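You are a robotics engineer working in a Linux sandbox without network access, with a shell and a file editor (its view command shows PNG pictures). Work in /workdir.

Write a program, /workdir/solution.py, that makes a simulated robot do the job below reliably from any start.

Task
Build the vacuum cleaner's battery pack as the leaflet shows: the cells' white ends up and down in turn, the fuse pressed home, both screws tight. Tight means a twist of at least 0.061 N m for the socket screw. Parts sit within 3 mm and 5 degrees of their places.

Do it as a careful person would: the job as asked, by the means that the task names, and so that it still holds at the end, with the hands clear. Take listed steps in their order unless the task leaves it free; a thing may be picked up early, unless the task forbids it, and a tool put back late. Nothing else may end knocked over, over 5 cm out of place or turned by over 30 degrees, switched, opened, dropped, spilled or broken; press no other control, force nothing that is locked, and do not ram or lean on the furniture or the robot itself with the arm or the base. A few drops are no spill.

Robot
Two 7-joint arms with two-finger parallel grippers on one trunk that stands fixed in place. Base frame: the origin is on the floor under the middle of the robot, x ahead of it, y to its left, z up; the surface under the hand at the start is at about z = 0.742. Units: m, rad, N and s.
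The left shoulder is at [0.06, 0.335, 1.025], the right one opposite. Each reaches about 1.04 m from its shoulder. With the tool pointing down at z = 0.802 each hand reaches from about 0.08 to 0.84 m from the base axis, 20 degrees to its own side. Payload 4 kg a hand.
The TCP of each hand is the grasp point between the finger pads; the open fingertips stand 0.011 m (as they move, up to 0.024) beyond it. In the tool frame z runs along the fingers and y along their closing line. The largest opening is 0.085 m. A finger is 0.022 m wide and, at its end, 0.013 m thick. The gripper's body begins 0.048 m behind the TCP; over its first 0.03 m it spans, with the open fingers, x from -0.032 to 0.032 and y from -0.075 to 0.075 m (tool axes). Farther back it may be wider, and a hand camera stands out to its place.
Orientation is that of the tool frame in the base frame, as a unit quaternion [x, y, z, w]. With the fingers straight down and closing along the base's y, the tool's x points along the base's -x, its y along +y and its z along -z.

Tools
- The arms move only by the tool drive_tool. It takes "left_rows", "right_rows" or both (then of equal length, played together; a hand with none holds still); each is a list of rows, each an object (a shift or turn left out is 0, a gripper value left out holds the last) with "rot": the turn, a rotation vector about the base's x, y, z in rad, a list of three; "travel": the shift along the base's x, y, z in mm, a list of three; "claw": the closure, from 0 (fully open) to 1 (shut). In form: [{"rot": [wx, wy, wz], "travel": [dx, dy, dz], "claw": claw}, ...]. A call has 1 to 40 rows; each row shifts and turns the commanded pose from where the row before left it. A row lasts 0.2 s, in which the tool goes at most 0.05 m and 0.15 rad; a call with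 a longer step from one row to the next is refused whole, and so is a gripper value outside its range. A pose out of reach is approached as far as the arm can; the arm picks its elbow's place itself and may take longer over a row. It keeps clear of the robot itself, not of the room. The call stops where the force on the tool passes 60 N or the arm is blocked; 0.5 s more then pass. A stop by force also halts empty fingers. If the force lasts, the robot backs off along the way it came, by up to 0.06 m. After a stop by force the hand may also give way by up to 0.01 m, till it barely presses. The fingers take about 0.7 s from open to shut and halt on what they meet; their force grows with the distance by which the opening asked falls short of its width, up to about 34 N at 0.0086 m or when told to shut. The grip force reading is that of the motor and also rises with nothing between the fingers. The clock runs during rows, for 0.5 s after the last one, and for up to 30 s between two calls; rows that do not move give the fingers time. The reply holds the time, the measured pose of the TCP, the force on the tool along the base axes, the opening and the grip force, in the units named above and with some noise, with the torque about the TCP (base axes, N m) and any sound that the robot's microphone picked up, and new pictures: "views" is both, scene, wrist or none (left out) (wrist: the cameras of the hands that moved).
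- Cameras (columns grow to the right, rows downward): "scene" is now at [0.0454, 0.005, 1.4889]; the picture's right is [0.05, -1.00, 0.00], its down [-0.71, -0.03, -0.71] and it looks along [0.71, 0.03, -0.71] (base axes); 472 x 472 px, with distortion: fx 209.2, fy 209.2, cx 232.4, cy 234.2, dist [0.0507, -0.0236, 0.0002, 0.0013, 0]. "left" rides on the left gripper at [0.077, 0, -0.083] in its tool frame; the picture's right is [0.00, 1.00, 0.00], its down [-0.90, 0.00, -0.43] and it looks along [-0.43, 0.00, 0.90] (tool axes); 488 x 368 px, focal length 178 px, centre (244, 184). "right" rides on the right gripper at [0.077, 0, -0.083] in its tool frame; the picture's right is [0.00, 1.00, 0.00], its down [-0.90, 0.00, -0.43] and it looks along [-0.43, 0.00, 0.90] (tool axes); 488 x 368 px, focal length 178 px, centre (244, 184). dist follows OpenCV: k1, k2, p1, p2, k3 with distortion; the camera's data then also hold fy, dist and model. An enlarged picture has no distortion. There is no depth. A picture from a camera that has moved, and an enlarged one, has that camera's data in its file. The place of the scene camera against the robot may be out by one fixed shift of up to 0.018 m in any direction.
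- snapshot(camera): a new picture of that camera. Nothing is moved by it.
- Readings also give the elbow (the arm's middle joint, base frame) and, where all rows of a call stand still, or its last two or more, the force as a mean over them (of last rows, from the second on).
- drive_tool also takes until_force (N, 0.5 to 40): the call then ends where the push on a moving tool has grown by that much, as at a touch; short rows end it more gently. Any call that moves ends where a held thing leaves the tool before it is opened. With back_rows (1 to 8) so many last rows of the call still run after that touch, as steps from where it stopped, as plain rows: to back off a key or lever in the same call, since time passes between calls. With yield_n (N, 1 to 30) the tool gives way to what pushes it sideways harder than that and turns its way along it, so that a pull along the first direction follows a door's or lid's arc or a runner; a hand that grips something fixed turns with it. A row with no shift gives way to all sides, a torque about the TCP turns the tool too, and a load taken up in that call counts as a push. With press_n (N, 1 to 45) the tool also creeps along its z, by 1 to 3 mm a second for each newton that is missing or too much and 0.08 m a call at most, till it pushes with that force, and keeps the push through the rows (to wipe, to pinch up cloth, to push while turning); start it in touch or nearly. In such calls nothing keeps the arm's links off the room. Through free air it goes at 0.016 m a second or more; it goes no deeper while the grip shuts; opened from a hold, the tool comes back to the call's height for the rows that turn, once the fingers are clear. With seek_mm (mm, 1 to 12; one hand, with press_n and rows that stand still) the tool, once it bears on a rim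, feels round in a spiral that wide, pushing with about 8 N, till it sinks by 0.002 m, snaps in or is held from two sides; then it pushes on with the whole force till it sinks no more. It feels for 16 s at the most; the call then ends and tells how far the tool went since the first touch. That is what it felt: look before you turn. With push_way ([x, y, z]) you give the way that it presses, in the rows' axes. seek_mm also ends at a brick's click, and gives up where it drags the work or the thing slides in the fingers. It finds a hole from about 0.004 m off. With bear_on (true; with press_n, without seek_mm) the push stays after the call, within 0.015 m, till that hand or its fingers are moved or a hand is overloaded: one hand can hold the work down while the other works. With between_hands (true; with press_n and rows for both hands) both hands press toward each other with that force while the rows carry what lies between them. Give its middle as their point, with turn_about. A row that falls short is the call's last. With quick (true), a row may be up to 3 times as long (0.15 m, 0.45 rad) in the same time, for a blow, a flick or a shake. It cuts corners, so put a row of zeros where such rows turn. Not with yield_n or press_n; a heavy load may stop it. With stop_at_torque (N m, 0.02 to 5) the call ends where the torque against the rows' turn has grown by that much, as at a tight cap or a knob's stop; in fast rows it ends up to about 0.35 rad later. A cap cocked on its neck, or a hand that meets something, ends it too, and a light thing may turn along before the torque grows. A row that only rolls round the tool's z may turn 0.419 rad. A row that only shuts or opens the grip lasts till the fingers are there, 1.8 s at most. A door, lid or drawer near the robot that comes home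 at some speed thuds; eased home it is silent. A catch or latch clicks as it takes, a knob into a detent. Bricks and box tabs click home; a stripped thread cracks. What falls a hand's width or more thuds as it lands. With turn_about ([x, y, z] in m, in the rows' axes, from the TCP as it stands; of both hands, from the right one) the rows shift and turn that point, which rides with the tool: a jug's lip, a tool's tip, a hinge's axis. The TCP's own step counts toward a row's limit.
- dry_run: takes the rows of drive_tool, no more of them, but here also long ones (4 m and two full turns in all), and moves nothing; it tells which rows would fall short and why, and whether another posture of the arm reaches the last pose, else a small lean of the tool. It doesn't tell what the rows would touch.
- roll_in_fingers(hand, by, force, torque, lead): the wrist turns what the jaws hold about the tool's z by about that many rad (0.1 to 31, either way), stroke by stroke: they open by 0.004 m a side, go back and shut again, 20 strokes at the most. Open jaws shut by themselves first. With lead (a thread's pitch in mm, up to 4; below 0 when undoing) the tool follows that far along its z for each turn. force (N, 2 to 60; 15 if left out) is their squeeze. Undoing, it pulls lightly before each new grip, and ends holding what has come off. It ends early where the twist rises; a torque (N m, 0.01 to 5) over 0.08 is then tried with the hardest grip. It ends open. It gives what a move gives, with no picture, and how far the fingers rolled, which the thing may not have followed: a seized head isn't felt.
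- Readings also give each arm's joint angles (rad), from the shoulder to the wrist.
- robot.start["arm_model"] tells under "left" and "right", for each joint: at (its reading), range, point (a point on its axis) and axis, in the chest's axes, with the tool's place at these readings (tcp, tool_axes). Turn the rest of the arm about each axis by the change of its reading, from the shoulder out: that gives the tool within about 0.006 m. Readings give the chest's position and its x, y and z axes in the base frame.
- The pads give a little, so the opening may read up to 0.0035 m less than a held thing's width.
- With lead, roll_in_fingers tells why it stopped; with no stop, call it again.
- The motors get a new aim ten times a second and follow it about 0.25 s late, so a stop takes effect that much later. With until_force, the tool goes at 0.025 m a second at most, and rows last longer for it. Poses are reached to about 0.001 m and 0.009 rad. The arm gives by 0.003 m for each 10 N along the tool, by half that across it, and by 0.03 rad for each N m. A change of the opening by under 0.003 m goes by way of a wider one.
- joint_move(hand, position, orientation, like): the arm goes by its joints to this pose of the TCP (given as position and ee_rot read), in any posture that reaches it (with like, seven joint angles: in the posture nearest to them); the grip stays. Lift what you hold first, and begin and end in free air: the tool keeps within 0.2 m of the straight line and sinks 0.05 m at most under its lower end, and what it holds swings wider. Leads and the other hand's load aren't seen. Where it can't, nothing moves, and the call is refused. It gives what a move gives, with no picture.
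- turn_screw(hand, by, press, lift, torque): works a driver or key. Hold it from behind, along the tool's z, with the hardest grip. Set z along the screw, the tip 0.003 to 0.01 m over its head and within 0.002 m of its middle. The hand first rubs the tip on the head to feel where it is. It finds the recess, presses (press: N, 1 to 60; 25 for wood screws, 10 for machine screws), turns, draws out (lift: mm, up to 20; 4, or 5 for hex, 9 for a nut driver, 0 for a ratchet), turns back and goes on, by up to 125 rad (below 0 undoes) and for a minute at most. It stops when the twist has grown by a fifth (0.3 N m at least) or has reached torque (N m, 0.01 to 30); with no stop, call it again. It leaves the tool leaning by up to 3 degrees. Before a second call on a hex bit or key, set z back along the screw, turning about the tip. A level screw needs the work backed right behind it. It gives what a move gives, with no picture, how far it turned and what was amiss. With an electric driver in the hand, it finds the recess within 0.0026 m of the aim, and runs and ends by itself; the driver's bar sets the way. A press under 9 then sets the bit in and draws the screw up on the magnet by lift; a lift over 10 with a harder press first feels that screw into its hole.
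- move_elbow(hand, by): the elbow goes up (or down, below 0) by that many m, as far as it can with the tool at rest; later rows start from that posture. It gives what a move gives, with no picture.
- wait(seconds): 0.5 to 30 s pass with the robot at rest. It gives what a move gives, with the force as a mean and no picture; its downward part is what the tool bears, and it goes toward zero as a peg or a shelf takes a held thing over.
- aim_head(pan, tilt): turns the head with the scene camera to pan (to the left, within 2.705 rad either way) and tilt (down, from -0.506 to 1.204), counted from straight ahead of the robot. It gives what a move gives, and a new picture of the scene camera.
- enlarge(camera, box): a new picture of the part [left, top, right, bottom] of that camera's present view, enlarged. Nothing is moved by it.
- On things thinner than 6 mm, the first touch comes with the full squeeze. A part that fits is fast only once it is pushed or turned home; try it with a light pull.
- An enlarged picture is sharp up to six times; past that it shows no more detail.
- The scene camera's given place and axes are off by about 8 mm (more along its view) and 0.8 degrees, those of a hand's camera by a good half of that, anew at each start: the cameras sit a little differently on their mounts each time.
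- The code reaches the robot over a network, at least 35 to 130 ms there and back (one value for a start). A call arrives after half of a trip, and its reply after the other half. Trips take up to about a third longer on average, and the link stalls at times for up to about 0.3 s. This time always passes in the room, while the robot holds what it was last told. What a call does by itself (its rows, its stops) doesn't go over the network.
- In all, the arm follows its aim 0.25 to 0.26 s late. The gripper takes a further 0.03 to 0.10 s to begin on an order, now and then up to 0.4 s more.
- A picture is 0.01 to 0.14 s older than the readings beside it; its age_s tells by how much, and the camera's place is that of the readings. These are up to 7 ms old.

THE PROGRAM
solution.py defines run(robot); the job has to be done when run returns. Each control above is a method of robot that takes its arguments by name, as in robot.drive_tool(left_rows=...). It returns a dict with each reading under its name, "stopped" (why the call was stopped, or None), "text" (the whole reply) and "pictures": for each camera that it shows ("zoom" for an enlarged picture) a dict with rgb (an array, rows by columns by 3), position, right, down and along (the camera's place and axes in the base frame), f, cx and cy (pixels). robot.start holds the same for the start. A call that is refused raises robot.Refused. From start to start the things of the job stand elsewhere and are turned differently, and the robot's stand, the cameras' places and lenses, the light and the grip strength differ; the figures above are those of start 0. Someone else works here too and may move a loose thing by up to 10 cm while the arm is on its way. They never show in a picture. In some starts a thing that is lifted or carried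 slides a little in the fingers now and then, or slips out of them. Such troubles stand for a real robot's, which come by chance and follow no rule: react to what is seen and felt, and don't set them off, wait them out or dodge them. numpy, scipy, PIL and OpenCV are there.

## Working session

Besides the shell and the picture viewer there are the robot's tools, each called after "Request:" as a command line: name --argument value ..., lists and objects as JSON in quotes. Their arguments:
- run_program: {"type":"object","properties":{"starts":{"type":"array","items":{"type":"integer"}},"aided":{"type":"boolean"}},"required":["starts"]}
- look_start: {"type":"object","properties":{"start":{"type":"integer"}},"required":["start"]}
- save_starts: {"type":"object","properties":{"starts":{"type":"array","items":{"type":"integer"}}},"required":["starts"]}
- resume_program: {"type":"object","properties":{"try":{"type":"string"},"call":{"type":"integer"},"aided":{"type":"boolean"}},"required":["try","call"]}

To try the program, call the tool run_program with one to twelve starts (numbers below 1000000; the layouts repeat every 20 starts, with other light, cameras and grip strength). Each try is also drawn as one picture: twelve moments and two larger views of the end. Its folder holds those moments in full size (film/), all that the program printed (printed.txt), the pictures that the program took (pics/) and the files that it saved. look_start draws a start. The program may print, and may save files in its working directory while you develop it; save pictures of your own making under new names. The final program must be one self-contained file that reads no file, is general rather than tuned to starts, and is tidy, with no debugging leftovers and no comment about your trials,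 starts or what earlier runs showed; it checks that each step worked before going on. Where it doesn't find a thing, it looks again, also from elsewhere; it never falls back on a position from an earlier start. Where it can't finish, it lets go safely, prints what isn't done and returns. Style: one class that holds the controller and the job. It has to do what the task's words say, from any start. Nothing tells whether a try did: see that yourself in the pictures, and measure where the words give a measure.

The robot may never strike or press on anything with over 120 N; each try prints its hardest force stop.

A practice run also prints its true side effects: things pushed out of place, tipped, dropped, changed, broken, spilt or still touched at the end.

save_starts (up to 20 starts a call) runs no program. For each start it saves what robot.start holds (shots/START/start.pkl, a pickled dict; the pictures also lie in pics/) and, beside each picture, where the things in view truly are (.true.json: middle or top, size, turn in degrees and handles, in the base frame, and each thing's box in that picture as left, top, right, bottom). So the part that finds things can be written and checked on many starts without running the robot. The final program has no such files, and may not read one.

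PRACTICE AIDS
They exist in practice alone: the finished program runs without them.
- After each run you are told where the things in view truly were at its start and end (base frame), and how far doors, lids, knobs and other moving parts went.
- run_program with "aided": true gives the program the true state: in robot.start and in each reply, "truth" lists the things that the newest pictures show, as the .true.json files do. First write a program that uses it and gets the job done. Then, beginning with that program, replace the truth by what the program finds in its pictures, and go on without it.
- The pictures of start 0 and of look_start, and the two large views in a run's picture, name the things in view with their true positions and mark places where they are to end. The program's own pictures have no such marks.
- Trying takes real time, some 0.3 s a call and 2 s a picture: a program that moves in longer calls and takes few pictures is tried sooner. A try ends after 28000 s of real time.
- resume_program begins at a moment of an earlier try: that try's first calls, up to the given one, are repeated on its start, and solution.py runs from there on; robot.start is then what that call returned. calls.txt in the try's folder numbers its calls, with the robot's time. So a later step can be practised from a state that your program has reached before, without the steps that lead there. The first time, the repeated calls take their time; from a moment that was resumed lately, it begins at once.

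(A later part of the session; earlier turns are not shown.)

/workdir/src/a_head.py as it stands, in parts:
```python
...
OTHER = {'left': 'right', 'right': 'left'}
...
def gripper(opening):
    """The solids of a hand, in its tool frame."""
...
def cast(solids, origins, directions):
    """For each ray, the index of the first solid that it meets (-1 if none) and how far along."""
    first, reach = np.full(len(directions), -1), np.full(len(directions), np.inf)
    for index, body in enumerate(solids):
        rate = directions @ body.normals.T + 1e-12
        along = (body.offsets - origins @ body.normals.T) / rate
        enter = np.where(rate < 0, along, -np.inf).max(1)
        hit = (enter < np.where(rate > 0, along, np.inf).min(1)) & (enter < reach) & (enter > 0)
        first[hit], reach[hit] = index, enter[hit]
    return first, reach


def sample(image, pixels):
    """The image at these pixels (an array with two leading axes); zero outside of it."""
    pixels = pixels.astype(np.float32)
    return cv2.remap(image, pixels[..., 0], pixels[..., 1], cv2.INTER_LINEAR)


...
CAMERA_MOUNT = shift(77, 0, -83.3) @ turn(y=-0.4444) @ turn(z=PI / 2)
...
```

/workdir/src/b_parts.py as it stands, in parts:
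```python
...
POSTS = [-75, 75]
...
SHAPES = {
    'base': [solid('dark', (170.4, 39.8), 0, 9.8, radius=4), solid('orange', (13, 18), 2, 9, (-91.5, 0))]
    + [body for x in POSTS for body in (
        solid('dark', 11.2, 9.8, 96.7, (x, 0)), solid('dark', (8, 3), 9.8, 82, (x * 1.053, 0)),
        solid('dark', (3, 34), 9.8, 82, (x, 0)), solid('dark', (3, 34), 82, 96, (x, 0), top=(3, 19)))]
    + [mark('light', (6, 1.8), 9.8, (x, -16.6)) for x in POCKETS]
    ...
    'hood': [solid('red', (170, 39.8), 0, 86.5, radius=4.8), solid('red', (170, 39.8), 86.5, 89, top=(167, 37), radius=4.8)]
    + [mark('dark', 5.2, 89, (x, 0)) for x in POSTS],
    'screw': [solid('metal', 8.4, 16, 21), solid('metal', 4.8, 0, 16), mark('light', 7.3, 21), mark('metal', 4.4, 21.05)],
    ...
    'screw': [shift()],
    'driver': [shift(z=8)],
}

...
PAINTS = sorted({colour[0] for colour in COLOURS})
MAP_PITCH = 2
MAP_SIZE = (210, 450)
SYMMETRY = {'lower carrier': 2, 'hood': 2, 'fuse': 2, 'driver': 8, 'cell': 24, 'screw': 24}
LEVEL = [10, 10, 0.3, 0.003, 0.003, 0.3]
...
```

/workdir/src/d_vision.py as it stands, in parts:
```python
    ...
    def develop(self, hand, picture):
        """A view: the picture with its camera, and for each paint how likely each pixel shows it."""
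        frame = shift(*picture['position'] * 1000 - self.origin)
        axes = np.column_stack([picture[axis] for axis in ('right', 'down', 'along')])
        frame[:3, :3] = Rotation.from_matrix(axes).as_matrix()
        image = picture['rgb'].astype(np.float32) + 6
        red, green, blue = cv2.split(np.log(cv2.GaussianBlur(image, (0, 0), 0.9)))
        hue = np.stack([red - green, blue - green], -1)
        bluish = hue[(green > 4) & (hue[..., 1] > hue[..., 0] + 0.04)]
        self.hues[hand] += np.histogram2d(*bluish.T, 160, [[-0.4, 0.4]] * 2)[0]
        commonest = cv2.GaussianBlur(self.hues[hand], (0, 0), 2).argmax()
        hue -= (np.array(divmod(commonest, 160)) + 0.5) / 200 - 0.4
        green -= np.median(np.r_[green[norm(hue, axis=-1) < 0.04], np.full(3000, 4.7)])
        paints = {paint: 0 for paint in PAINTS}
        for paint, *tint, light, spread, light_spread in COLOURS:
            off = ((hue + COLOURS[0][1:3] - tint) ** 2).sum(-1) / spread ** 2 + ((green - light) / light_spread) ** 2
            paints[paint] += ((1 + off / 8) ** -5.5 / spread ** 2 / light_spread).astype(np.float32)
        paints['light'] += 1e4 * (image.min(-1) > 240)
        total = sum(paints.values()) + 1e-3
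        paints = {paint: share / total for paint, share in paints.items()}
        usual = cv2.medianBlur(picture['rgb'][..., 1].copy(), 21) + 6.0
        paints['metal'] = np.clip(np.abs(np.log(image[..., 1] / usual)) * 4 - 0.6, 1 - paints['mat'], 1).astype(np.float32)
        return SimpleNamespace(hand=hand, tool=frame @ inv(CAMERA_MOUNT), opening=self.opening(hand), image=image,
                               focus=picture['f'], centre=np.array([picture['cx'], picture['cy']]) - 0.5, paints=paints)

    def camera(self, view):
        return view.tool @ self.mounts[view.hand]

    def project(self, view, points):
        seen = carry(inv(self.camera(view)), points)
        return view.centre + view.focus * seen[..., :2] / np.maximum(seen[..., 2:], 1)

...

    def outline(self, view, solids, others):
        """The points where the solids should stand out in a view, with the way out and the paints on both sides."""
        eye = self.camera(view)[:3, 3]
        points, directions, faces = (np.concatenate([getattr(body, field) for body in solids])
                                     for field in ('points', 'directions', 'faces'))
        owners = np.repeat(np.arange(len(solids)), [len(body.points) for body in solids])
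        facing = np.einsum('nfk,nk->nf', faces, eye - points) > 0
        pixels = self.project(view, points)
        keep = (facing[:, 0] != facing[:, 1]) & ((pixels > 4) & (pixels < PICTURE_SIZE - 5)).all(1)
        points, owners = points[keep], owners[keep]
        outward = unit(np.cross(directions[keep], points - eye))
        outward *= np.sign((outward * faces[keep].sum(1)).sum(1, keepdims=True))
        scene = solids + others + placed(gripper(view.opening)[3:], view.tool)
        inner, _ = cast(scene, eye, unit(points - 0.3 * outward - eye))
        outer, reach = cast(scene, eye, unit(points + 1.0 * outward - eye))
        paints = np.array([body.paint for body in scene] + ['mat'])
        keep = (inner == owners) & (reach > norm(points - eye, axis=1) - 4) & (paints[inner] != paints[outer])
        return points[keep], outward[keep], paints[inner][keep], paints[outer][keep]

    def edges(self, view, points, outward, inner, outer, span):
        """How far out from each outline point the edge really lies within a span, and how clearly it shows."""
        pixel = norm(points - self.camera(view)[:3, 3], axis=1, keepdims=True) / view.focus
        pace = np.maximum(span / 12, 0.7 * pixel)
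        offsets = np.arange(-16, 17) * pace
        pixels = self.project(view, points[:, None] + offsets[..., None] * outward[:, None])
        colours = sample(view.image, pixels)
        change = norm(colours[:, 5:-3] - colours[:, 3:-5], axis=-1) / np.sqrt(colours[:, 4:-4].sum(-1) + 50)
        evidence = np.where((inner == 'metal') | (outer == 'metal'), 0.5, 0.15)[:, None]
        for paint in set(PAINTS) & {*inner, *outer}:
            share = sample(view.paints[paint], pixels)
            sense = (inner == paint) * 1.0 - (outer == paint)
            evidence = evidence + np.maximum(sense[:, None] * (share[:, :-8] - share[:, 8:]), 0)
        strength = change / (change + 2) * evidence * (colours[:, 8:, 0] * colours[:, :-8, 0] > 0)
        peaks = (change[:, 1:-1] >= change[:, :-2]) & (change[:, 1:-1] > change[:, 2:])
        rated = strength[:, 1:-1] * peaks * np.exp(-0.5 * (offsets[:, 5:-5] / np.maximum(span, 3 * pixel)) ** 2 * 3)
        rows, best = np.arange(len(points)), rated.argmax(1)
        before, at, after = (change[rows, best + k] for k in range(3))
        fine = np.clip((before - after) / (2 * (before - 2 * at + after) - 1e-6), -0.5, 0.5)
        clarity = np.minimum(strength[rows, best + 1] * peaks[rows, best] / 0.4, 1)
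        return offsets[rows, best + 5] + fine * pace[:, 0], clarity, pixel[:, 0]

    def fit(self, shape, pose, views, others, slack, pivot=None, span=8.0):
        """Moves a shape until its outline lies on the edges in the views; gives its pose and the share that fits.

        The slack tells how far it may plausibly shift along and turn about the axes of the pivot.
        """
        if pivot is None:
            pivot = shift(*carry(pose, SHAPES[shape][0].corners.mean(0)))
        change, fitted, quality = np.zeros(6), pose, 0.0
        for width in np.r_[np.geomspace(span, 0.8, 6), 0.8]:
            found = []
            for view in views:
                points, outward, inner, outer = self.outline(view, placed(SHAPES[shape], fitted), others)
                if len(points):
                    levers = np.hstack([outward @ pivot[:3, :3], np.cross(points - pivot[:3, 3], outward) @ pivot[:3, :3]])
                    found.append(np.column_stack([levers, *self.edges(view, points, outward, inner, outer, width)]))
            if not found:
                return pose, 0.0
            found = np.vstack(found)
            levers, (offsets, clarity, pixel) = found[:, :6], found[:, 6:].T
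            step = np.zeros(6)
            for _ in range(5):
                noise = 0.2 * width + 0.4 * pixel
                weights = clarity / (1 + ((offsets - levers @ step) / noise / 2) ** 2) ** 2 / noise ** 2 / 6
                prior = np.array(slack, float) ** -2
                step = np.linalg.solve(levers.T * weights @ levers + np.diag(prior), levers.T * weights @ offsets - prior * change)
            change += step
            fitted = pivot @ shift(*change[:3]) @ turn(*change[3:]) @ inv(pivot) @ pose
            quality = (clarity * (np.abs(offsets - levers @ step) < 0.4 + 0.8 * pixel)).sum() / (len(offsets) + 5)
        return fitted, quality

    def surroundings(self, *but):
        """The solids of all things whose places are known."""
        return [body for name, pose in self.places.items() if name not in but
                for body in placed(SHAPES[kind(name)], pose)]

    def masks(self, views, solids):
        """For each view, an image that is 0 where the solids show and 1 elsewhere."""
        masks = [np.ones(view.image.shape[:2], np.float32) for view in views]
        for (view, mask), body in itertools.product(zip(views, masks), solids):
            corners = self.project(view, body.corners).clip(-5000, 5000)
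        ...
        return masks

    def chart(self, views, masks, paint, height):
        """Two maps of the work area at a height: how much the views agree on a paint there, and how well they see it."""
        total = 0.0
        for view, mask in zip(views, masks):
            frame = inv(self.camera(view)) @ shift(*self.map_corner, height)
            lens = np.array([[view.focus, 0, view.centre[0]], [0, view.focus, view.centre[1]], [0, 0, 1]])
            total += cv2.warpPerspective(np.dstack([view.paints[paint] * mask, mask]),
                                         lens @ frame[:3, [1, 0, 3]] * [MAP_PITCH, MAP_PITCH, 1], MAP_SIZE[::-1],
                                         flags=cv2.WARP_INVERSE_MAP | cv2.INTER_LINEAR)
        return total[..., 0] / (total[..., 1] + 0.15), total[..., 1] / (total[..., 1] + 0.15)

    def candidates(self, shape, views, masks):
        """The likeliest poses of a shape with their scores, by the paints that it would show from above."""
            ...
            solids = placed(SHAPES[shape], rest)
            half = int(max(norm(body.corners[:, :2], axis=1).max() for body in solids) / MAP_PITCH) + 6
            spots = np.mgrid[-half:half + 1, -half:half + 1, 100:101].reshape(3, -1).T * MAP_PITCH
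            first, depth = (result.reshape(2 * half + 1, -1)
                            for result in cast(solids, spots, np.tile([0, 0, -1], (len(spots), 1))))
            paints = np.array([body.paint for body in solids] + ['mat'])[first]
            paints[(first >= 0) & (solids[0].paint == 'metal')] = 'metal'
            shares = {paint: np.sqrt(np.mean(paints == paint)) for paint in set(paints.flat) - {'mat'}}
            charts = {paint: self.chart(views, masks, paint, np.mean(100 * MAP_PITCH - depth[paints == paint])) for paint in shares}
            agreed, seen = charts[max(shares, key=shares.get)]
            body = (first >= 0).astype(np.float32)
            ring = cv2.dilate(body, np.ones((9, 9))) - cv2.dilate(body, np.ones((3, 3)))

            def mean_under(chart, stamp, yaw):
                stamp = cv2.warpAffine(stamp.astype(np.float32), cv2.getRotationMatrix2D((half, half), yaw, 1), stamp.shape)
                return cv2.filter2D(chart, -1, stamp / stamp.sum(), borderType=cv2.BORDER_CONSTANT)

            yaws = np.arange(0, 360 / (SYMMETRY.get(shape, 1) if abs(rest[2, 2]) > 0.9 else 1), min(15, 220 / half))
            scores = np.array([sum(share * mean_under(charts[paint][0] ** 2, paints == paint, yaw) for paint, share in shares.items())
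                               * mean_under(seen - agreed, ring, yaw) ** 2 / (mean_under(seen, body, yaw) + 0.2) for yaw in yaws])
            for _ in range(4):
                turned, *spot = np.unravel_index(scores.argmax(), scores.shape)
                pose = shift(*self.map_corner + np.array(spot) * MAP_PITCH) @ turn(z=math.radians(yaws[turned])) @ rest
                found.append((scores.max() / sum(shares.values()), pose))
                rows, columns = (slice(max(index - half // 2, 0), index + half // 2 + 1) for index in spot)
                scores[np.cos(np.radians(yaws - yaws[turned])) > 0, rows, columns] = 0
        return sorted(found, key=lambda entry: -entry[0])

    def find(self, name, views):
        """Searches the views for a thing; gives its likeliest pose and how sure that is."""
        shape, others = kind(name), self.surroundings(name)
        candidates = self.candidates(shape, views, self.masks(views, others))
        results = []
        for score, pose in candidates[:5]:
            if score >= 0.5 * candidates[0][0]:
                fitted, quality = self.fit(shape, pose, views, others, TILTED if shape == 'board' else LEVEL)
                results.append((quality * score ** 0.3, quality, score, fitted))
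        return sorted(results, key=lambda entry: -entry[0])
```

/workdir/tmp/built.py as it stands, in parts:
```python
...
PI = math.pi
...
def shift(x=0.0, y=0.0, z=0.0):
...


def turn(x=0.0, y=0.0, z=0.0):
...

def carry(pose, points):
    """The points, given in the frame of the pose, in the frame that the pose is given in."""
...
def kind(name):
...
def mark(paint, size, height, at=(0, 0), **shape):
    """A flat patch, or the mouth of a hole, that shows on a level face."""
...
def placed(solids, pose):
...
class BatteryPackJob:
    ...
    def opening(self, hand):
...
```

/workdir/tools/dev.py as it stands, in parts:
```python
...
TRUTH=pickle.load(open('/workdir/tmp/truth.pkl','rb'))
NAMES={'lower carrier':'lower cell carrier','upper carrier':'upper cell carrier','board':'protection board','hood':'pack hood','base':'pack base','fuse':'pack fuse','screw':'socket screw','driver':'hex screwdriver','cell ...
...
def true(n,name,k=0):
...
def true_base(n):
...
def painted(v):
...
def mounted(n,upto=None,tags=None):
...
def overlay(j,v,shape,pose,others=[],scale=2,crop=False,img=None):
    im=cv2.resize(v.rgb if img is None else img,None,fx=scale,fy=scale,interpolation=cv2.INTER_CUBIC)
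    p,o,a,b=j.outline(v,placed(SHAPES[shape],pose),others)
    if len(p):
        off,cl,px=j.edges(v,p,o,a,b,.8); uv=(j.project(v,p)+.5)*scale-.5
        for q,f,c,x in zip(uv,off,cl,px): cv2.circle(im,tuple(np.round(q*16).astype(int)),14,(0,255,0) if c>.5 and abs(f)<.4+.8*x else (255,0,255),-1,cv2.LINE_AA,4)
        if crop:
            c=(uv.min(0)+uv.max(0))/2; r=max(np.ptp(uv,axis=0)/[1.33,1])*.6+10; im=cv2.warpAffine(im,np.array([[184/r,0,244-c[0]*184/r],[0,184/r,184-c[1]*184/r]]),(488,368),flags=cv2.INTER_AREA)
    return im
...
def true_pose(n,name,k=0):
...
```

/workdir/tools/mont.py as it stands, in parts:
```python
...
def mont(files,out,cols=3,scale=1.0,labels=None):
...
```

View /workdir/start0/pics/000_scene.png

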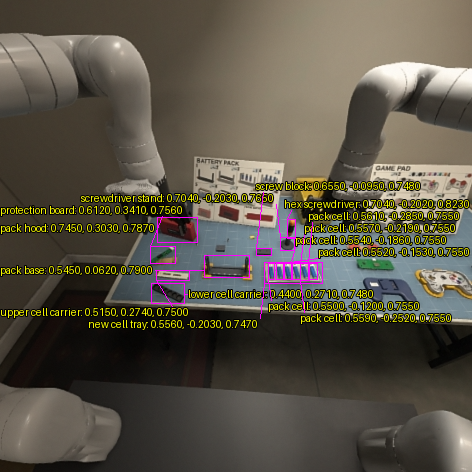

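View /workdir/tmp/lay.png

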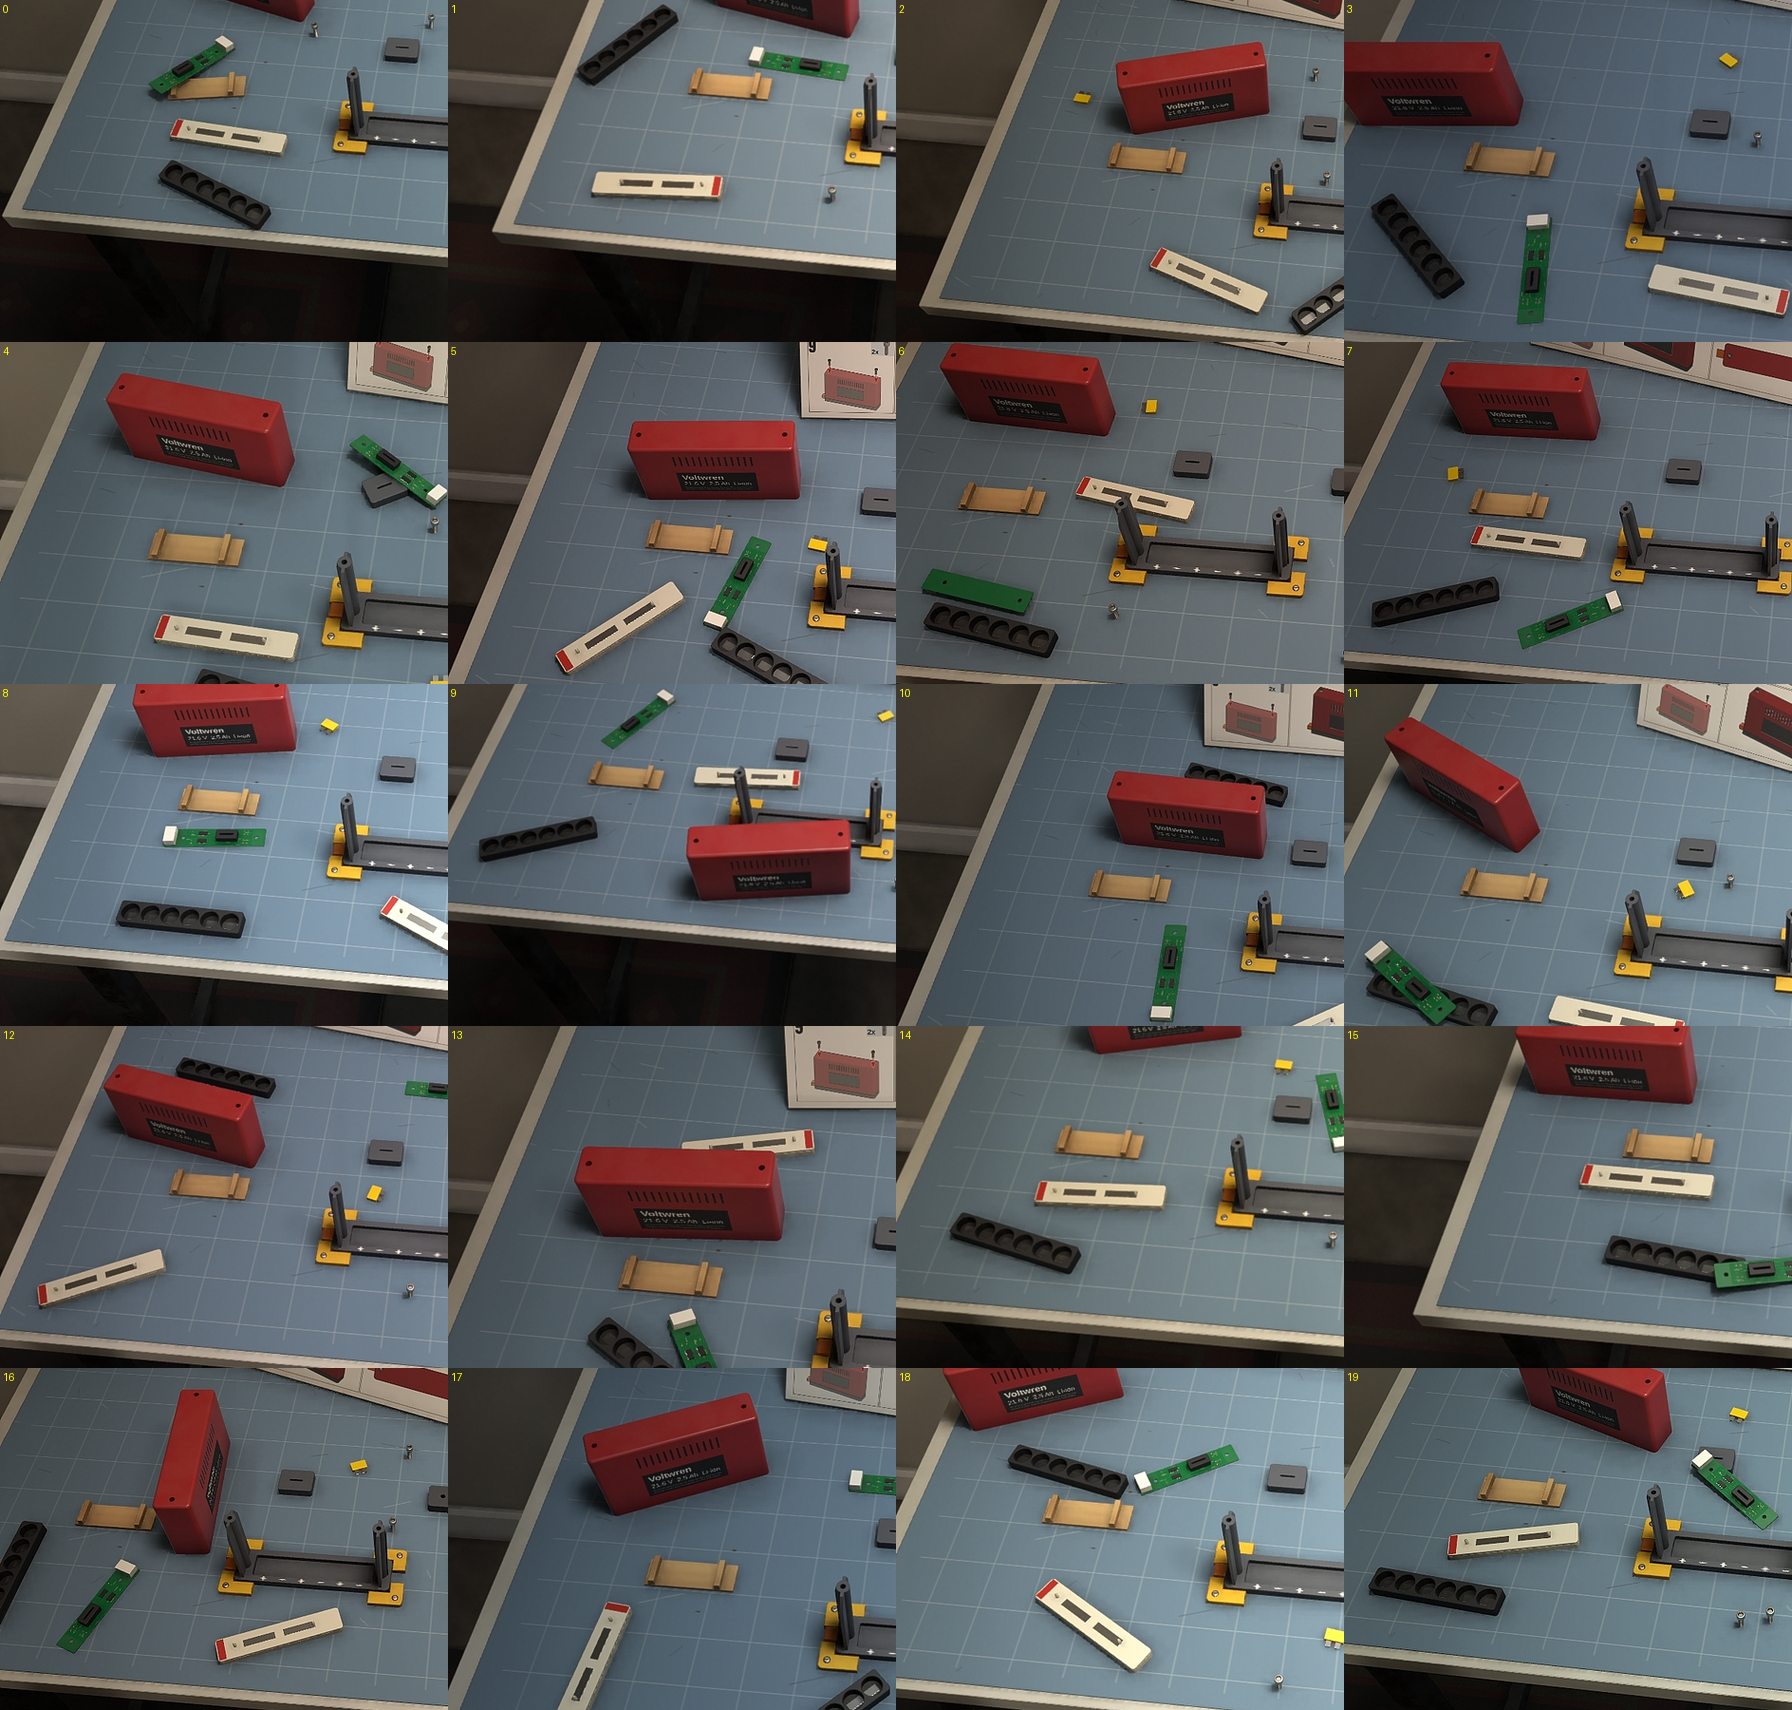

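```bash
cd /workdir && cat > tmp/t12.py <<'E'
exec(open('/workdir/tools/dev.py').read())
for n in range(20):
    b=true_base(n)[:2,3]
    o=f'{n:2d} base {b.round()} '
    for nm in ['lower carrier','upper carrier','board','hood','fuse','screw','driver']:
        for k in range(len(TRUTH[n]['things'][NAMES[nm]])):
            c,y,t=true(n,nm,k); o+=f' {nm[:2]}({c[0]-b[0]:.0f},{c[1]-b[1]:.0f},{np.degrees(y):.0f})'
    cs=np.array([true(n,'cell',k)[0] for k in range(len(TRUTH[n]['things'][NAMES['cell']]))]); c=cs.mean(0)
    print(o,f'cells({c[0]-b[0]:.0f},{c[1]-b[1]:.0f},{np.degrees(true(n,"cell")[1]):.0f})')
E
timeout 100 python tmp/t12.py
```

```text
 0 base [545.  55.]  lo(-105,216,-112) up(-30,219,-94) bo(67,286,-34) ho(200,248,74) fu(197,-102,105) sc(137,150,70) sc(166,9,-2) dr(159,-257,-101) cells(10,-258,-86)
 1 base [545.   5.]  lo(101,367,-33) up(-85,285,94) bo(94,169,84) ho(178,196,78) fu(85,-57,-121) sc(-79,106,-21) sc(98,-20,109) dr(125,-268,-78) cells(-42,-224,-81)
 2 base [445.   5.]  lo(-89,-8,-47) up(-93,139,-108) bo(137,-47,137) ho(134,191,-72) fu(140,341,-95) sc(45,26,172) sc(201,54,-172) dr(194,-147,-78) cells(-75,-238,-96)
 3 base [445. 105.]  lo(-51,300,-131) up(-71,3,83) bo(-63,181,10) ho(114,332,95) fu(215,32,-127) sc(161,-97,-33) sc(101,-13,-80) dr(159,-225,-88) cells(-28,-270,-101)
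 4 base [395.  55.]  lo(-96,138,-101) up(-37,187,-93) bo(162,54,-122) ho(169,252,-98) fu(-62,-12,-84) sc(99,10,-63) sc(193,-160,133) dr(169,-269,-95) cells(-43,-266,-70)
 5 base [395.   5.]  lo(-84,126,-114) up(-54,283,-46) bo(9,179,164) ho(130,217,96) fu(63,102,-99) sc(-119,-292,-158) sc(102,-252,12) dr(163,-258,-99) cells(-40,-280,-93)
 6 base [445. 155.]  lo(-99,201,-99) up(67,94,-100) bo(-59,227,81) ho(180,232,87) fu(203,108,6) sc(-71,83,-106) sc(-97,-149,-60) dr(101,-274,-67) cells(-12,-272,-96)
 7 base [445. 105.]  lo(-79,281,-70) up(3,201,-93) bo(-85,133,-61) ho(180,245,91) fu(94,318,-161) sc(50,-221,-2) sc(156,-350,121) dr(107,-244,-69) cells(-61,-258,-82)
 8 base [495.  55.]  lo(-102,241,-91) up(-93,-27,-116) bo(6,233,96) ho(148,254,-81) fu(181,134,62) sc(-103,-138,54) sc(-63,-131,46) dr(187,-160,-77) cells(-17,-290,-90)
 9 base [545. 105.]  lo(-50,314,112) up(67,88,94) bo(154,250,-33) ho(-77,31,-81) fu(197,-73,-54) sc(49,-142,162) sc(-71,-108,93) dr(117,-234,-85) cells(-11,-279,-105)
10 base [395.   5.]  lo(214,142,78) up(-103,30,-59) bo(-43,176,-177) ho(132,179,88) fu(174,-151,-149) sc(-78,-141,-81) sc(103,-43,-46) dr(136,-256,-92) cells(10,-272,-85)
11 base [395. 105.]  lo(-83,270,78) up(-85,85,84) bo(-70,294,58) ho(156,306,-117) fu(71,47,33) sc(25,-264,-69) sc(83,-3,168) dr(119,-246,-109) cells(-63,-286,-78)
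12 base [445.  55.]  lo(222,259,-102) up(-76,324,-64) bo(228,-28,-92) ho(122,274,-102) fu(61,44,164) sc(-100,-104,-171) sc(-63,-7,78) dr(186,-243,-75) cells(-77,-278,-87)
13 base [345.   5.]  lo(-37,233,59) up(205,197,103) bo(-28,192,33) ho(119,234,-86) fu(204,-12,145) sc(-55,3,24) sc(51,-3,-93) dr(122,-261,-89) cells(-12,-282,-82)
14 base [495.  55.]  lo(-75,291,77) up(-12,221,-87) bo(126,-5,-164) ho(225,200,-75) fu(184,59,85) sc(-45,-19,-98) sc(-56,-47,18) dr(202,-151,-55) cells(-42,-296,-101)
15 base [495. -45.]  lo(-78,209,-96) up(9,253,-91) bo(-80,115,-74) ho(136,311,-90) fu(16,-135,-80) sc(-88,-28,102) sc(107,-42,-140) dr(106,-254,-110) cells(-37,-296,-107)
16 base [445. 155.]  lo(-31,330,-3) up(-81,23,-68) bo(-60,223,-20) ho(98,148,5) fu(152,-31,113) sc(65,-81,139) sc(174,-90,-95) dr(134,-253,-76) cells(4,-265,-86)
17 base [395.   5.]  lo(-88,85,-46) up(-52,308,174) bo(185,41,89) ho(173,271,115) fu(-108,195,103) sc(-91,-21,-173) sc(174,-75,-60) dr(144,-234,-70) cells(-4,-287,-76)
18 base [445.  55.]  lo(104,274,-103) up(-71,202,-121) bo(125,150,122) ho(204,327,-66) fu(-61,-27,82) sc(-114,18,-152) sc(93,-263,137) dr(162,-254,-87) cells(-50,-220,-87)
19 base [495. 105.]  lo(-78,285,86) up(-10,228,-76) bo(80,14,52) ho(173,183,-109) fu(192,26,74) sc(-69,-43,-151) sc(-77,-15,72) dr(208,-211,-121) cells(-62,-244,-81)
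```

```bash
cd /workdir
python - <<'E'
import re
p='/workdir/src/d_vision.py'; s=open(p).read()
old=s[s.index("        change, fitted, quality = np.zeros(6), pose, 0.0"):s.index("    def surroundings")]
new='''        change, fitted = np.zeros(6), pose
        for width in np.r_[np.geomspace(span, 0.8, 6), 0.8]:
            solids = placed(SHAPES[shape], fitted)
            outlines = [(view, self.outline(view, solids, others)) for view in views]
            found = [(*line[:3], *self.edges(view, *line, width)) for view, line in outlines if len(line[0])]
            if not found:
                return pose, 0.0
            points, outward, paints, offsets, clarity, pixel = map(np.concatenate, zip(*found))
            levers = np.hstack([outward @ pivot[:3, :3], np.cross(points - pivot[:3, 3], outward) @ pivot[:3, :3]])
            step, prior, noise = np.zeros(6), np.array(slack, float) ** -2, 0.2 * width + 0.4 * pixel
            for _ in range(5):
                weights = clarity / (1 + ((offsets - levers @ step) / noise / 2) ** 2) ** 2 / noise ** 2 / 6
                step = np.linalg.solve(levers.T * weights @ levers + np.diag(prior), levers.T * weights @ offsets - prior * change)
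            change += step
            fitted = pivot @ shift(*change[:3]) @ turn(*change[3:]) @ inv(pivot) @ pose
        agreed = clarity * (np.abs(offsets - levers @ step) < 0.4 + 0.8 * pixel)
        overall = agreed.sum() / (len(agreed) + 5)
        groups = [paints == paint for paint in set(paints)] + list((outward @ fitted[:3, :3]).T ** 4)
        return fitted, (overall + min((agreed @ group + 4 * overall) / (group.sum() + 4) for group in groups)) / 2

'''
s=s.replace(old,new)
s=s.replace('''    def chart(self, views, masks, paint, height):
        """Two maps of the work area at a height: how much the views agree on a paint there, and how well they see it."""
        total = 0.0
        for view, mask in zip(views, masks):
            frame = inv(self.camera(view)) @ shift(*self.map_corner, height)
            lens = np.array([[view.focus, 0, view.centre[0]], [0, view.focus, view.centre[1]], [0, 0, 1]])
            total += cv2.warpPerspective(np.dstack([view.paints[paint] * mask, mask]),
                                         lens @ frame[:3, [1, 0, 3]] * [MAP_PITCH, MAP_PITCH, 1], MAP_SIZE[::-1],
                                         flags=cv2.WARP_INVERSE_MAP | cv2.INTER_LINEAR)
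        return total[..., 0] / (total[..., 1] + 0.15), total[..., 1] / (total[..., 1] + 0.15)

    def candidates(self, shape, views, masks):''','''    def from_above(self, view, image, area, height):
        """An image of a view as a map of an area (its two corners) at a height."""
        frame = inv(self.camera(view)) @ shift(*area[0], height)
        lens = np.array([[view.focus, 0, view.centre[0]], [0, view.focus, view.centre[1]], [0, 0, 1]])
        return cv2.warpPerspective(image, lens @ frame[:3, [1, 0, 3]] * [MAP_PITCH, MAP_PITCH, 1],
                                   np.rint((area[1] - area[0])[::-1] / MAP_PITCH).astype(int),
                                   flags=cv2.WARP_INVERSE_MAP | cv2.INTER_LINEAR)

    def chart(self, views, masks, paint, area, height):
        """Two maps: how much the views agree on a paint at a height, and how well they see each place."""
        total = sum(self.from_above(view, np.dstack([view.paints[paint] * mask, mask]), area, height)
                    for view, mask in zip(views, masks))
        return total[..., 0] / (total[..., 1] + 0.15), total[..., 1] / (total[..., 1] + 0.15)

    def candidates(self, shape, views, masks, area):''')
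s=s.replace("self.chart(views, masks, paint, np.mean(100 * MAP_PITCH - depth[paints == paint])) for paint in shares}","self.chart(views, masks, paint, area, np.mean(100 * MAP_PITCH - depth[paints == paint]))\n                      for paint in shares}")
s=s.replace("shift(*self.map_corner + np.array(spot)","shift(*area[0] + np.array(spot)")
s=s[:s.index("    def find(")]+'''    def find(self, name, views, area, slacks=(LEVEL,), hints=()):
        """Searches an area in the views for a thing; gives its likely poses with their quality, the best first."""
        shape, others = kind(name), self.surroundings(name)
        candidates = self.candidates(shape, views, self.masks(views, others), area)[:5]
        top = candidates[0][0] + 1e-6
        results = []
        for score, pose in [entry for entry in candidates if entry[0] > top / 2] + [(top, hint) for hint in hints]:
            for index, slack in enumerate(slacks):
                pose, quality = self.fit(shape, pose, views, others, slack)
                results.append((quality * (score / top) ** 0.3 - 0.06 * index, quality, pose))
        return [(pose, quality) for _, quality, pose in sorted(results, key=lambda entry: -entry[0])]
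'''
open(p,'w').write(s)
p='/workdir/src/b_parts.py'; s=open(p).read()
s=s.replace("    'driver': [shift(z=8)],\n","    'driver': [shift(z=8)], 'stand': [shift()], 'jig': [shift()],\n").replace("'driver': 8, 'cell': 24,","'driver': 8, 'jig': 2, 'stand': 24, 'cell': 24,")
open(p,'w').write(s)
E
cat > tmp/t13.py <<'E'
exec(open('/workdir/tools/dev.py').read())
# quality of true / flipped / shifted poses in single close views
R={}
for n in eval(sys.argv[1]):
    j,V,L=mounted(n,tags=[v for v in NAMES.values()]); j.places['jig']=j.places['base']
    for sh in ['hood','board','upper carrier','lower carrier','fuse','driver']: j.places[sh]=true_pose(n,sh)
    j.places['stand']=shift(z=-8)@j.places['driver']; j.places['driver']=j.places['driver']@turn(z=PI/8)
    for k in range(6): j.places[f'cell {k+1}']=true_pose(n,'cell',k)
    for k in range(2): j.places[f'screw {k+1}']=true_pose(n,'screw',k)
    for name in ['hood','board','upper carrier','lower carrier','fuse','driver','cell 1','screw 1']:
        sh=kind(name); P=j.places[name]; o=j.surroundings(name); v=V[NAMES[sh]][:1]
        if sh=='board' and true(n,'board')[2]['tilt']>1: continue
        c=shift(*carry(P,np.vstack([b.corners for b in SHAPES[sh]]).mean(0)*[0,0,1] if sh!='cell' and sh!='fuse' else [0,0,32.5 if sh=='cell' else 9]))
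        F,q=j.fit(sh,P,v,o,LEVEL); qf=j.fit(sh,c@turn(z=PI)@inv(c)@P,v,o,LEVEL)[1]
        qs=[]
        for d in ((22,0,0),(0,25,0),(0,0,20)):
            Q=P@shift(*d); Q[2,3]=P[2,3]; G,qq=j.fit(sh,Q,v,o,LEVEL); qs.append(qq if norm(G[:3,3]-F[:3,3])>3 else 0)
        R.setdefault(name,[]).append((q,qf,max(qs)))
for k,r in R.items():
    r=np.array(r); print(k); print('  true',r[:,0]); print('  flip',r[:,1]); print('  off ',r[:,2])
E
time timeout 500 python tmp/t13.py "range(20)"
```

```text
hood
  true [0.59 0.63 0.67 0.56 0.64 0.6  0.61 0.59 0.71 0.78 0.55 0.68 0.61 0.66 0.62 0.67 0.6  0.54 0.56 0.69]
  flip [0.59 0.63 0.67 0.56 0.64 0.6  0.61 0.59 0.71 0.78 0.55 0.68 0.61 0.66 0.62 0.67 0.6  0.54 0.56 0.69]
  off  [0.31 0.39 0.26 0.27 0.42 0.26 0.29 0.33 0.11 0.28 0.29 0.41 0.42 0.08 0.1  0.35 0.32 0.29 0.12 0.39]
upper carrier
  true [0.86 0.86 0.86 0.9  0.83 0.89 0.89 0.83 0.94 0.93 0.78 0.9  0.87 0.86 0.9  0.88 0.94 0.9  0.8  0.83]
  flip [0.38 0.31 0.37 0.28 0.38 0.37 0.4  0.31 0.39 0.31 0.29 0.32 0.37 0.32 0.39 0.43 0.39 0.38 0.39 0.38]
  off  [0.22 0.27 0.22 0.22 0.24 0.26 0.23 0.22 0.22 0.26 0.28 0.24 0.24 0.21 0.22 0.23 0.24 0.22 0.22 0.24]
lower carrier
  true [0.97 0.68 0.92 0.97 0.97 0.97 0.97 0.97 0.97 0.95 0.96 0.68 0.94 0.8  0.97 0.83 0.68 0.93 0.96 0.97]
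  flip [0.97 0.68 0.92 0.97 0.97 0.97 0.97 0.97 0.97 0.95 0.96 0.68 0.94 0.8  0.97 0.83 0.68 0.93 0.96 0.97]
  off  [0.44 0.3  0.62 0.48 0.46 0.43 0.44 0.41 0.48 0.46 0.43 0.34 0.44 0.44 0.48 0.54 0.35 0.63 0.52 0.47]
fuse
  true [0.97 0.88 0.97 0.98 0.97 0.96 0.97 0.97 0.98 0.98 0.97 0.98 0.97 0.97 0.97 0.92 0.98 0.97 0.97 0.97]
  flip [0.31 0.31 0.35 0.36 0.33 0.37 0.38 0.32 0.31 0.33 0.34 0.31 0.32 0.25 0.38 0.27 0.31 0.36 0.35 0.35]
  off  [0.16 0.11 0.09 0.21 0.1  0.11 0.09 0.2  0.11 0.1  0.11 0.12 0.1  0.11 0.17 0.09 0.15 0.1  0.11 0.21]
driver
  true [0.88 0.74 0.96 0.8  0.82 0.81 0.7  0.83 0.78 0.94 0.76 0.87 0.76 0.75 0.75 0.82 0.97 0.72 0.8  0.77]
  flip [0.88 0.74 0.96 0.8  0.82 0.81 0.7  0.83 0.78 0.94 0.76 0.87 0.76 0.75 0.75 0.82 0.97 0.72 0.8  0.77]
  off  [0.07 0.43 0.11 0.08 0.11 0.1  0.42 0.41 0.15 0.12 0.38 0.19 0.49 0.43 0.47 0.08 0.13 0.47 0.11 0.09]
cell 1
  true [0.56 0.57 0.52 0.48 0.63 0.54 0.49 0.55 0.55 0.53 0.66 0.53 0.56 0.51 0.54 0.49 0.55 0.66 0.51 0.52]
  flip [0.33 0.34 0.34 0.31 0.35 0.35 0.31 0.32 0.32 0.33 0.38 0.33 0.36 0.31 0.36 0.3  0.33 0.34 0.35 0.33]
  off  [0.2  0.29 0.24 0.19 0.48 0.25 0.24 0.2  0.22 0.22 0.22 0.25 0.26 0.18 0.17 0.24 0.19 0.18 0.28 0.33]
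screw 1
  true [0.94 0.91 0.9  0.91 0.94 0.94 0.94 0.95 0.95 0.93 0.95 0.87 0.95 0.96 0.94 0.93 0.94 0.95 0.93 0.89]
  flip [0.94 0.91 0.9  0.91 0.94 0.94 0.94 0.95 0.95 0.93 0.95 0.87 0.95 0.96 0.94 0.93 0.94 0.95 0.93 0.89]
  off  [0.07 0.11 0.18 0.09 0.16 0.22 0.07 0.06 0.05 0.1  0.12 0.08 0.1  0.11 0.43 0.12 0.23 0.1  0.17 0.11]
board
  true [0.97 0.97 0.98 0.9  0.76 0.98 0.81 0.86 0.58 0.85 0.91 0.85 0.94 0.92]
  flip [0.27 0.26 0.25 0.35 0.33 0.26 0.3  0.24 0.21 0.3  0.27 0.29 0.28 0.29]
  off  [0.21 0.21 0.26 0.29 0.24 0.23 0.23 0.18 0.13 0.21 0.2  0.26 0.22 0.26]
real	6m26.785s
user	6m20.651s
sys	0m2.918s
```

```bash
cd /workdir && python - <<'E'
p='/workdir/src/a_head.py'; s=open(p).read()
old=s[s.index("    for index, body in enumerate(solids):\n        rate"):s.index("def sample")]
new='''    for index, body in enumerate(solids):
        way = body.corners.mean(0) - origins
        near = (way ** 2).sum(-1) - (way * directions).sum(1) ** 2 < body.radius ** 2
        if near.any():
            rate = directions @ body.normals.T + 1e-12
            along = (body.offsets - origins @ body.normals.T) / rate
            enter = np.where(rate < 0, along, -np.inf).max(1)
            hit = (enter < np.where(rate > 0, along, np.inf).min(1)) & (enter < reach) & (enter > 0)
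            first[hit], reach[hit] = index, enter[hit]
    return first, reach


'''
# keep the simple cast, filter the solids by their boxes in the picture instead
p='/workdir/src/d_vision.py'; s=open(p).read()
s=s.replace('''        scene = solids + others + placed(gripper(view.opening)[3:], view.tool)
''','''        scene = solids + others
''')
s=s.replace('''        change, fitted = np.zeros(6), pose
''','''        change, fitted = np.zeros(6), pose
        scenes = [(view, self.in_line(view, placed(SHAPES[shape], pose), others + view.hands)) for view in views]
''')
s=s.replace("outlines = [(view, self.outline(view, solids, others)) for view in views]","outlines = [(view, self.outline(view, solids, scene)) for view, scene in scenes]")
s=s.replace('''    def outline(self, view, solids, others):''','''    def in_line(self, view, solids, others):
        """Those of the other solids that show close to the solids in a view."""
        pixels = self.project(view, np.vstack([body.corners for body in solids]))
        low, high = pixels.min(0) - 25, pixels.max(0) + 25
        spreads = [self.project(view, body.corners) for body in others]
        return [body for body, spread in zip(others, spreads) if (spread.max(0) > low).all() and (spread.min(0) < high).all()]

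    def outline(self, view, solids, others):''')
s=s.replace('''        return SimpleNamespace(hand=hand, tool=frame @ inv(CAMERA_MOUNT), opening=self.opening(hand), image=image,
                               focus=picture['f'], centre=np.array([picture['cx'], picture['cy']]) - 0.5, paints=paints)''','''        hands = placed(gripper(self.opening(hand))[3:], self.pose(hand))
        hands += placed(gripper(self.opening(OTHER[hand])), self.pose(OTHER[hand]))
        return SimpleNamespace(hand=hand, tool=frame @ inv(CAMERA_MOUNT), hands=hands, image=image, paints=paints,
                               focus=picture['f'], centre=np.array([picture['cx'], picture['cy']]) - 0.5)''')
open(p,'w').write(s)
p='/workdir/tools/dev.py'; s=open(p).read()
s=s.replace("j.outline(v,placed(SHAPES[shape],pose),others)","j.outline(v,placed(SHAPES[shape],pose),others+v.hands)")
open(p,'w').write(s)
E
cat > tmp/t14.py <<'E'
exec(open('/workdir/tools/dev.py').read())
ims=[]
for n in (3,17):
    j,V,L=mounted(n,tags=['pack hood','pack cell']); j.places['jig']=j.places['base']
    for k in range(6): j.places[f'cell {k+1}']=true_pose(n,'cell',k)
    j.places['hood']=true_pose(n,'hood')
    for name in ['hood','cell 1']:
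        sh=kind(name); P=j.places[name]; o=j.surroundings(name); v=V[NAMES[sh]][:1]
        t=time.time(); F,q=j.fit(sh,P,v,o,LEVEL); print(q,time.time()-t)
        ims+=[overlay(j,v[0],sh,F,o,scale=3,crop=True),overlay(j,v[0],sh,F,o,scale=3,crop=True,img=painted(v[0]))]
mont(ims,'tmp/a.png',4,1)
E
time timeout 500 python tmp/t14.py
```

```text
0.5584664867612439 0.07046175003051758
0.48211522386424993 0.0679328441619873
0.5361067950000171 0.0724179744720459
0.6556542986110987 0.0643000602722168
real	0m5.672s
user	0m5.286s
sys	0m0.378s
```

View /workdir/tmp/a.png

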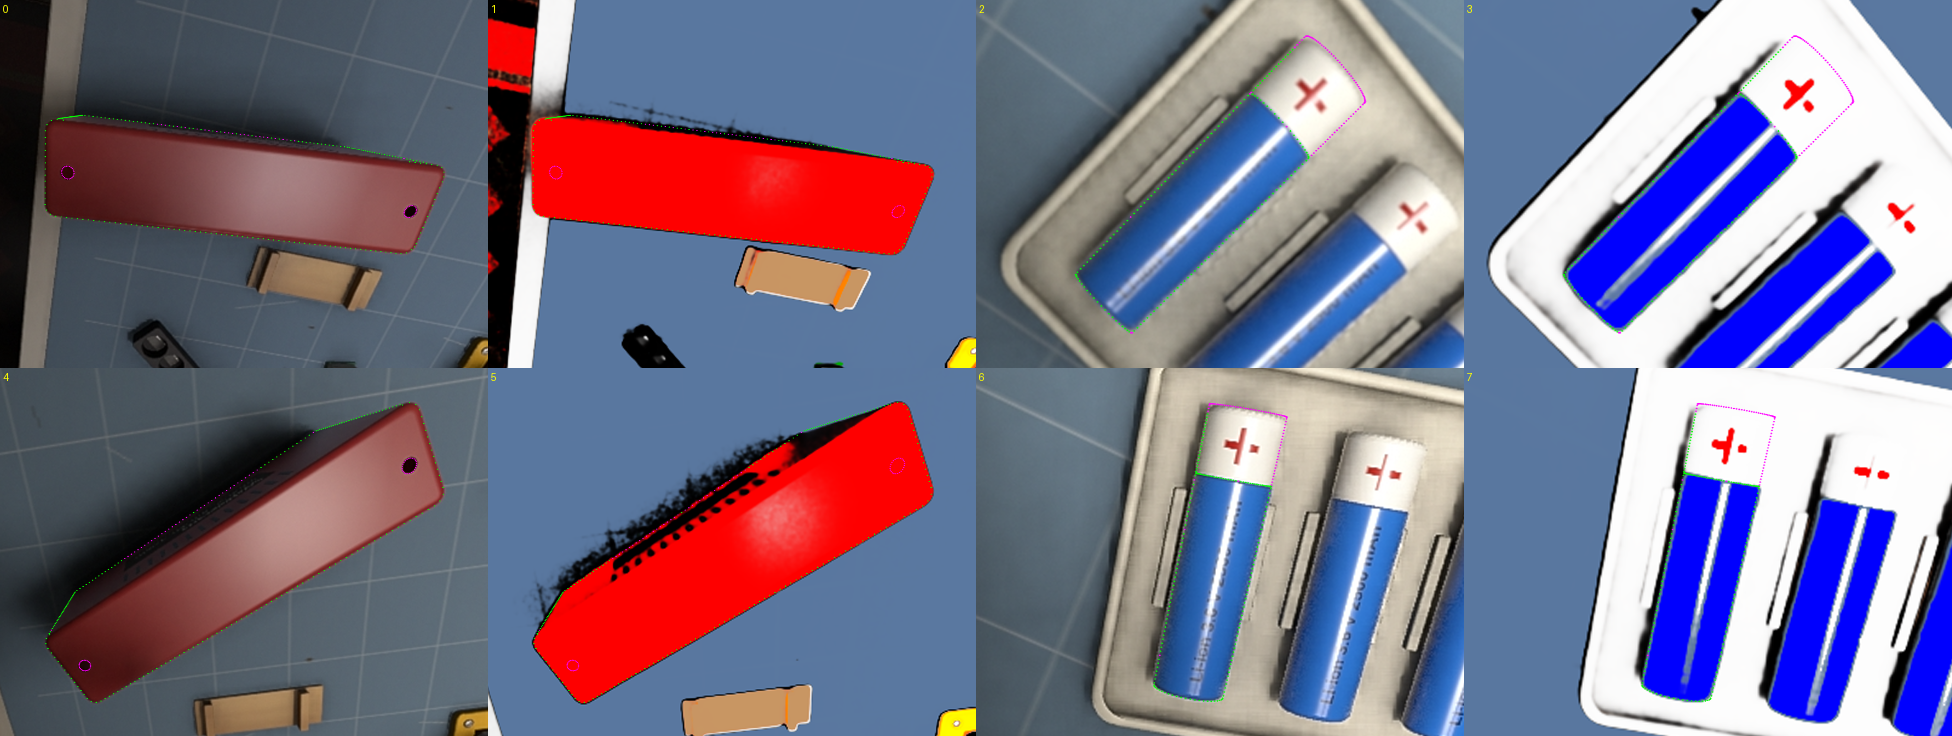

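```bash
cd /workdir && python - <<'E'
p='/workdir/src/d_vision.py'; s=open(p).read()
s=s.replace('''"""How far out from each outline point the edge really lies within a span, and how clearly it shows."""''','''"""How far out from each outline point the edge lies, how clearly it shows, and whether it can show at all."""''')
s=s.replace('''        for paint in set(PAINTS) & {*inner, *outer}:
''','''        showing = np.ones(len(points))
        for paint in set(PAINTS) & {*inner, *outer}:
''')
s=s.replace('''share[:, 8:]), 0)
''','''share[:, 8:]), 0)
            showing -= 0.85 * (inner == paint) * share[:, [12, 20]].min(1)
''')
s=s.replace("fine * pace[:, 0], clarity, pixel[:, 0]","fine * pace[:, 0], clarity, showing, pixel[:, 0]")
s=s.replace("offsets, clarity, pixel = map(","offsets, clarity, showing, pixel = map(")
s=s.replace('''        agreed = clarity * (np.abs(offsets - levers @ step) < 0.4 + 0.8 * pixel)
        overall = agreed.sum() / (len(agreed) + 5)
''','''        agreed = showing * clarity * (np.abs(offsets - levers @ step) < 0.4 + 0.8 * pixel)
        overall = agreed.sum() / (showing.sum() + 5)
''')
s=s.replace("(agreed @ group + 4 * overall) / (group.sum() + 4)","(agreed @ group + 4 * overall) / (showing @ group + 4)")
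open(p,'w').write(s)
p='/workdir/src/b_parts.py'; s=open(p).read()
s=s.replace("[mark('dark', 5.2, 89, (x, 0)) for x in POSTS]","[mark('metal', 5.2, 89, (x, 0)) for x in POSTS]")
open(p,'w').write(s)
p='/workdir/tools/dev.py'; s=open(p).read()
s=s.replace("off,cl,px=j.edges","off,cl,_,px=j.edges")
open(p,'w').write(s)
E
time timeout 500 python tmp/t13.py "range(0,20,2)"
```

```text
hood
  true [0.93 0.9  0.94 0.94 0.97 0.86 0.95 0.89 0.85 0.83]
  flip [0.93 0.9  0.94 0.94 0.97 0.86 0.95 0.89 0.85 0.83]
  off  [0.36 0.35 0.44 0.31 0.52 0.34 0.43 0.16 0.35 0.18]
upper carrier
  true [0.86 0.86 0.83 0.89 0.94 0.78 0.87 0.9  0.94 0.8 ]
  flip [0.38 0.37 0.38 0.4  0.39 0.29 0.37 0.39 0.39 0.39]
  off  [0.23 0.23 0.24 0.24 0.23 0.29 0.24 0.23 0.25 0.22]
lower carrier
  true [0.97 0.92 0.97 0.97 0.97 0.96 0.94 0.97 0.89 0.97]
  flip [0.97 0.92 0.97 0.97 0.97 0.96 0.94 0.97 0.89 0.97]
  off  [0.52 0.77 0.52 0.51 0.51 0.44 0.51 0.51 0.51 0.6 ]
fuse
  true [0.97 0.97 0.97 0.97 0.98 0.97 0.97 0.97 0.98 0.97]
  flip [0.33 0.37 0.36 0.38 0.33 0.35 0.33 0.38 0.33 0.36]
  off  [0.16 0.09 0.1  0.09 0.11 0.11 0.1  0.15 0.15 0.11]
driver
  true [0.88 0.96 0.83 0.7  0.78 0.76 0.76 0.75 0.97 0.81]
  flip [0.88 0.96 0.83 0.7  0.78 0.76 0.76 0.75 0.97 0.81]
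  off  [0.07 0.11 0.12 0.43 0.15 0.4  0.5  0.47 0.13 0.11]
cell 1
  true [0.81 0.76 0.86 0.71 0.81 0.88 0.81 0.79 0.8  0.75]
  flip [0.36 0.36 0.38 0.33 0.4  0.41 0.4  0.39 0.36 0.37]
  off  [0.24 0.31 0.64 0.27 0.25 0.26 0.31 0.19 0.25 0.31]
screw 1
  true [0.94 0.9  0.94 0.94 0.95 0.95 0.95 0.94 0.94 0.93]
  flip [0.94 0.9  0.94 0.94 0.95 0.95 0.95 0.94 0.94 0.93]
  off  [0.07 0.18 0.16 0.07 0.05 0.12 0.1  0.41 0.23 0.2 ]
board
  true [0.97 0.98 0.86 0.85 0.91 0.93 0.92]
  flip [0.26 0.29 0.25 0.31 0.28 0.3  0.31]
  off  [0.23 0.25 0.2  0.23 0.21 0.29 0.28]
real	1m28.141s
user	1m25.668s
sys	0m2.324s
```

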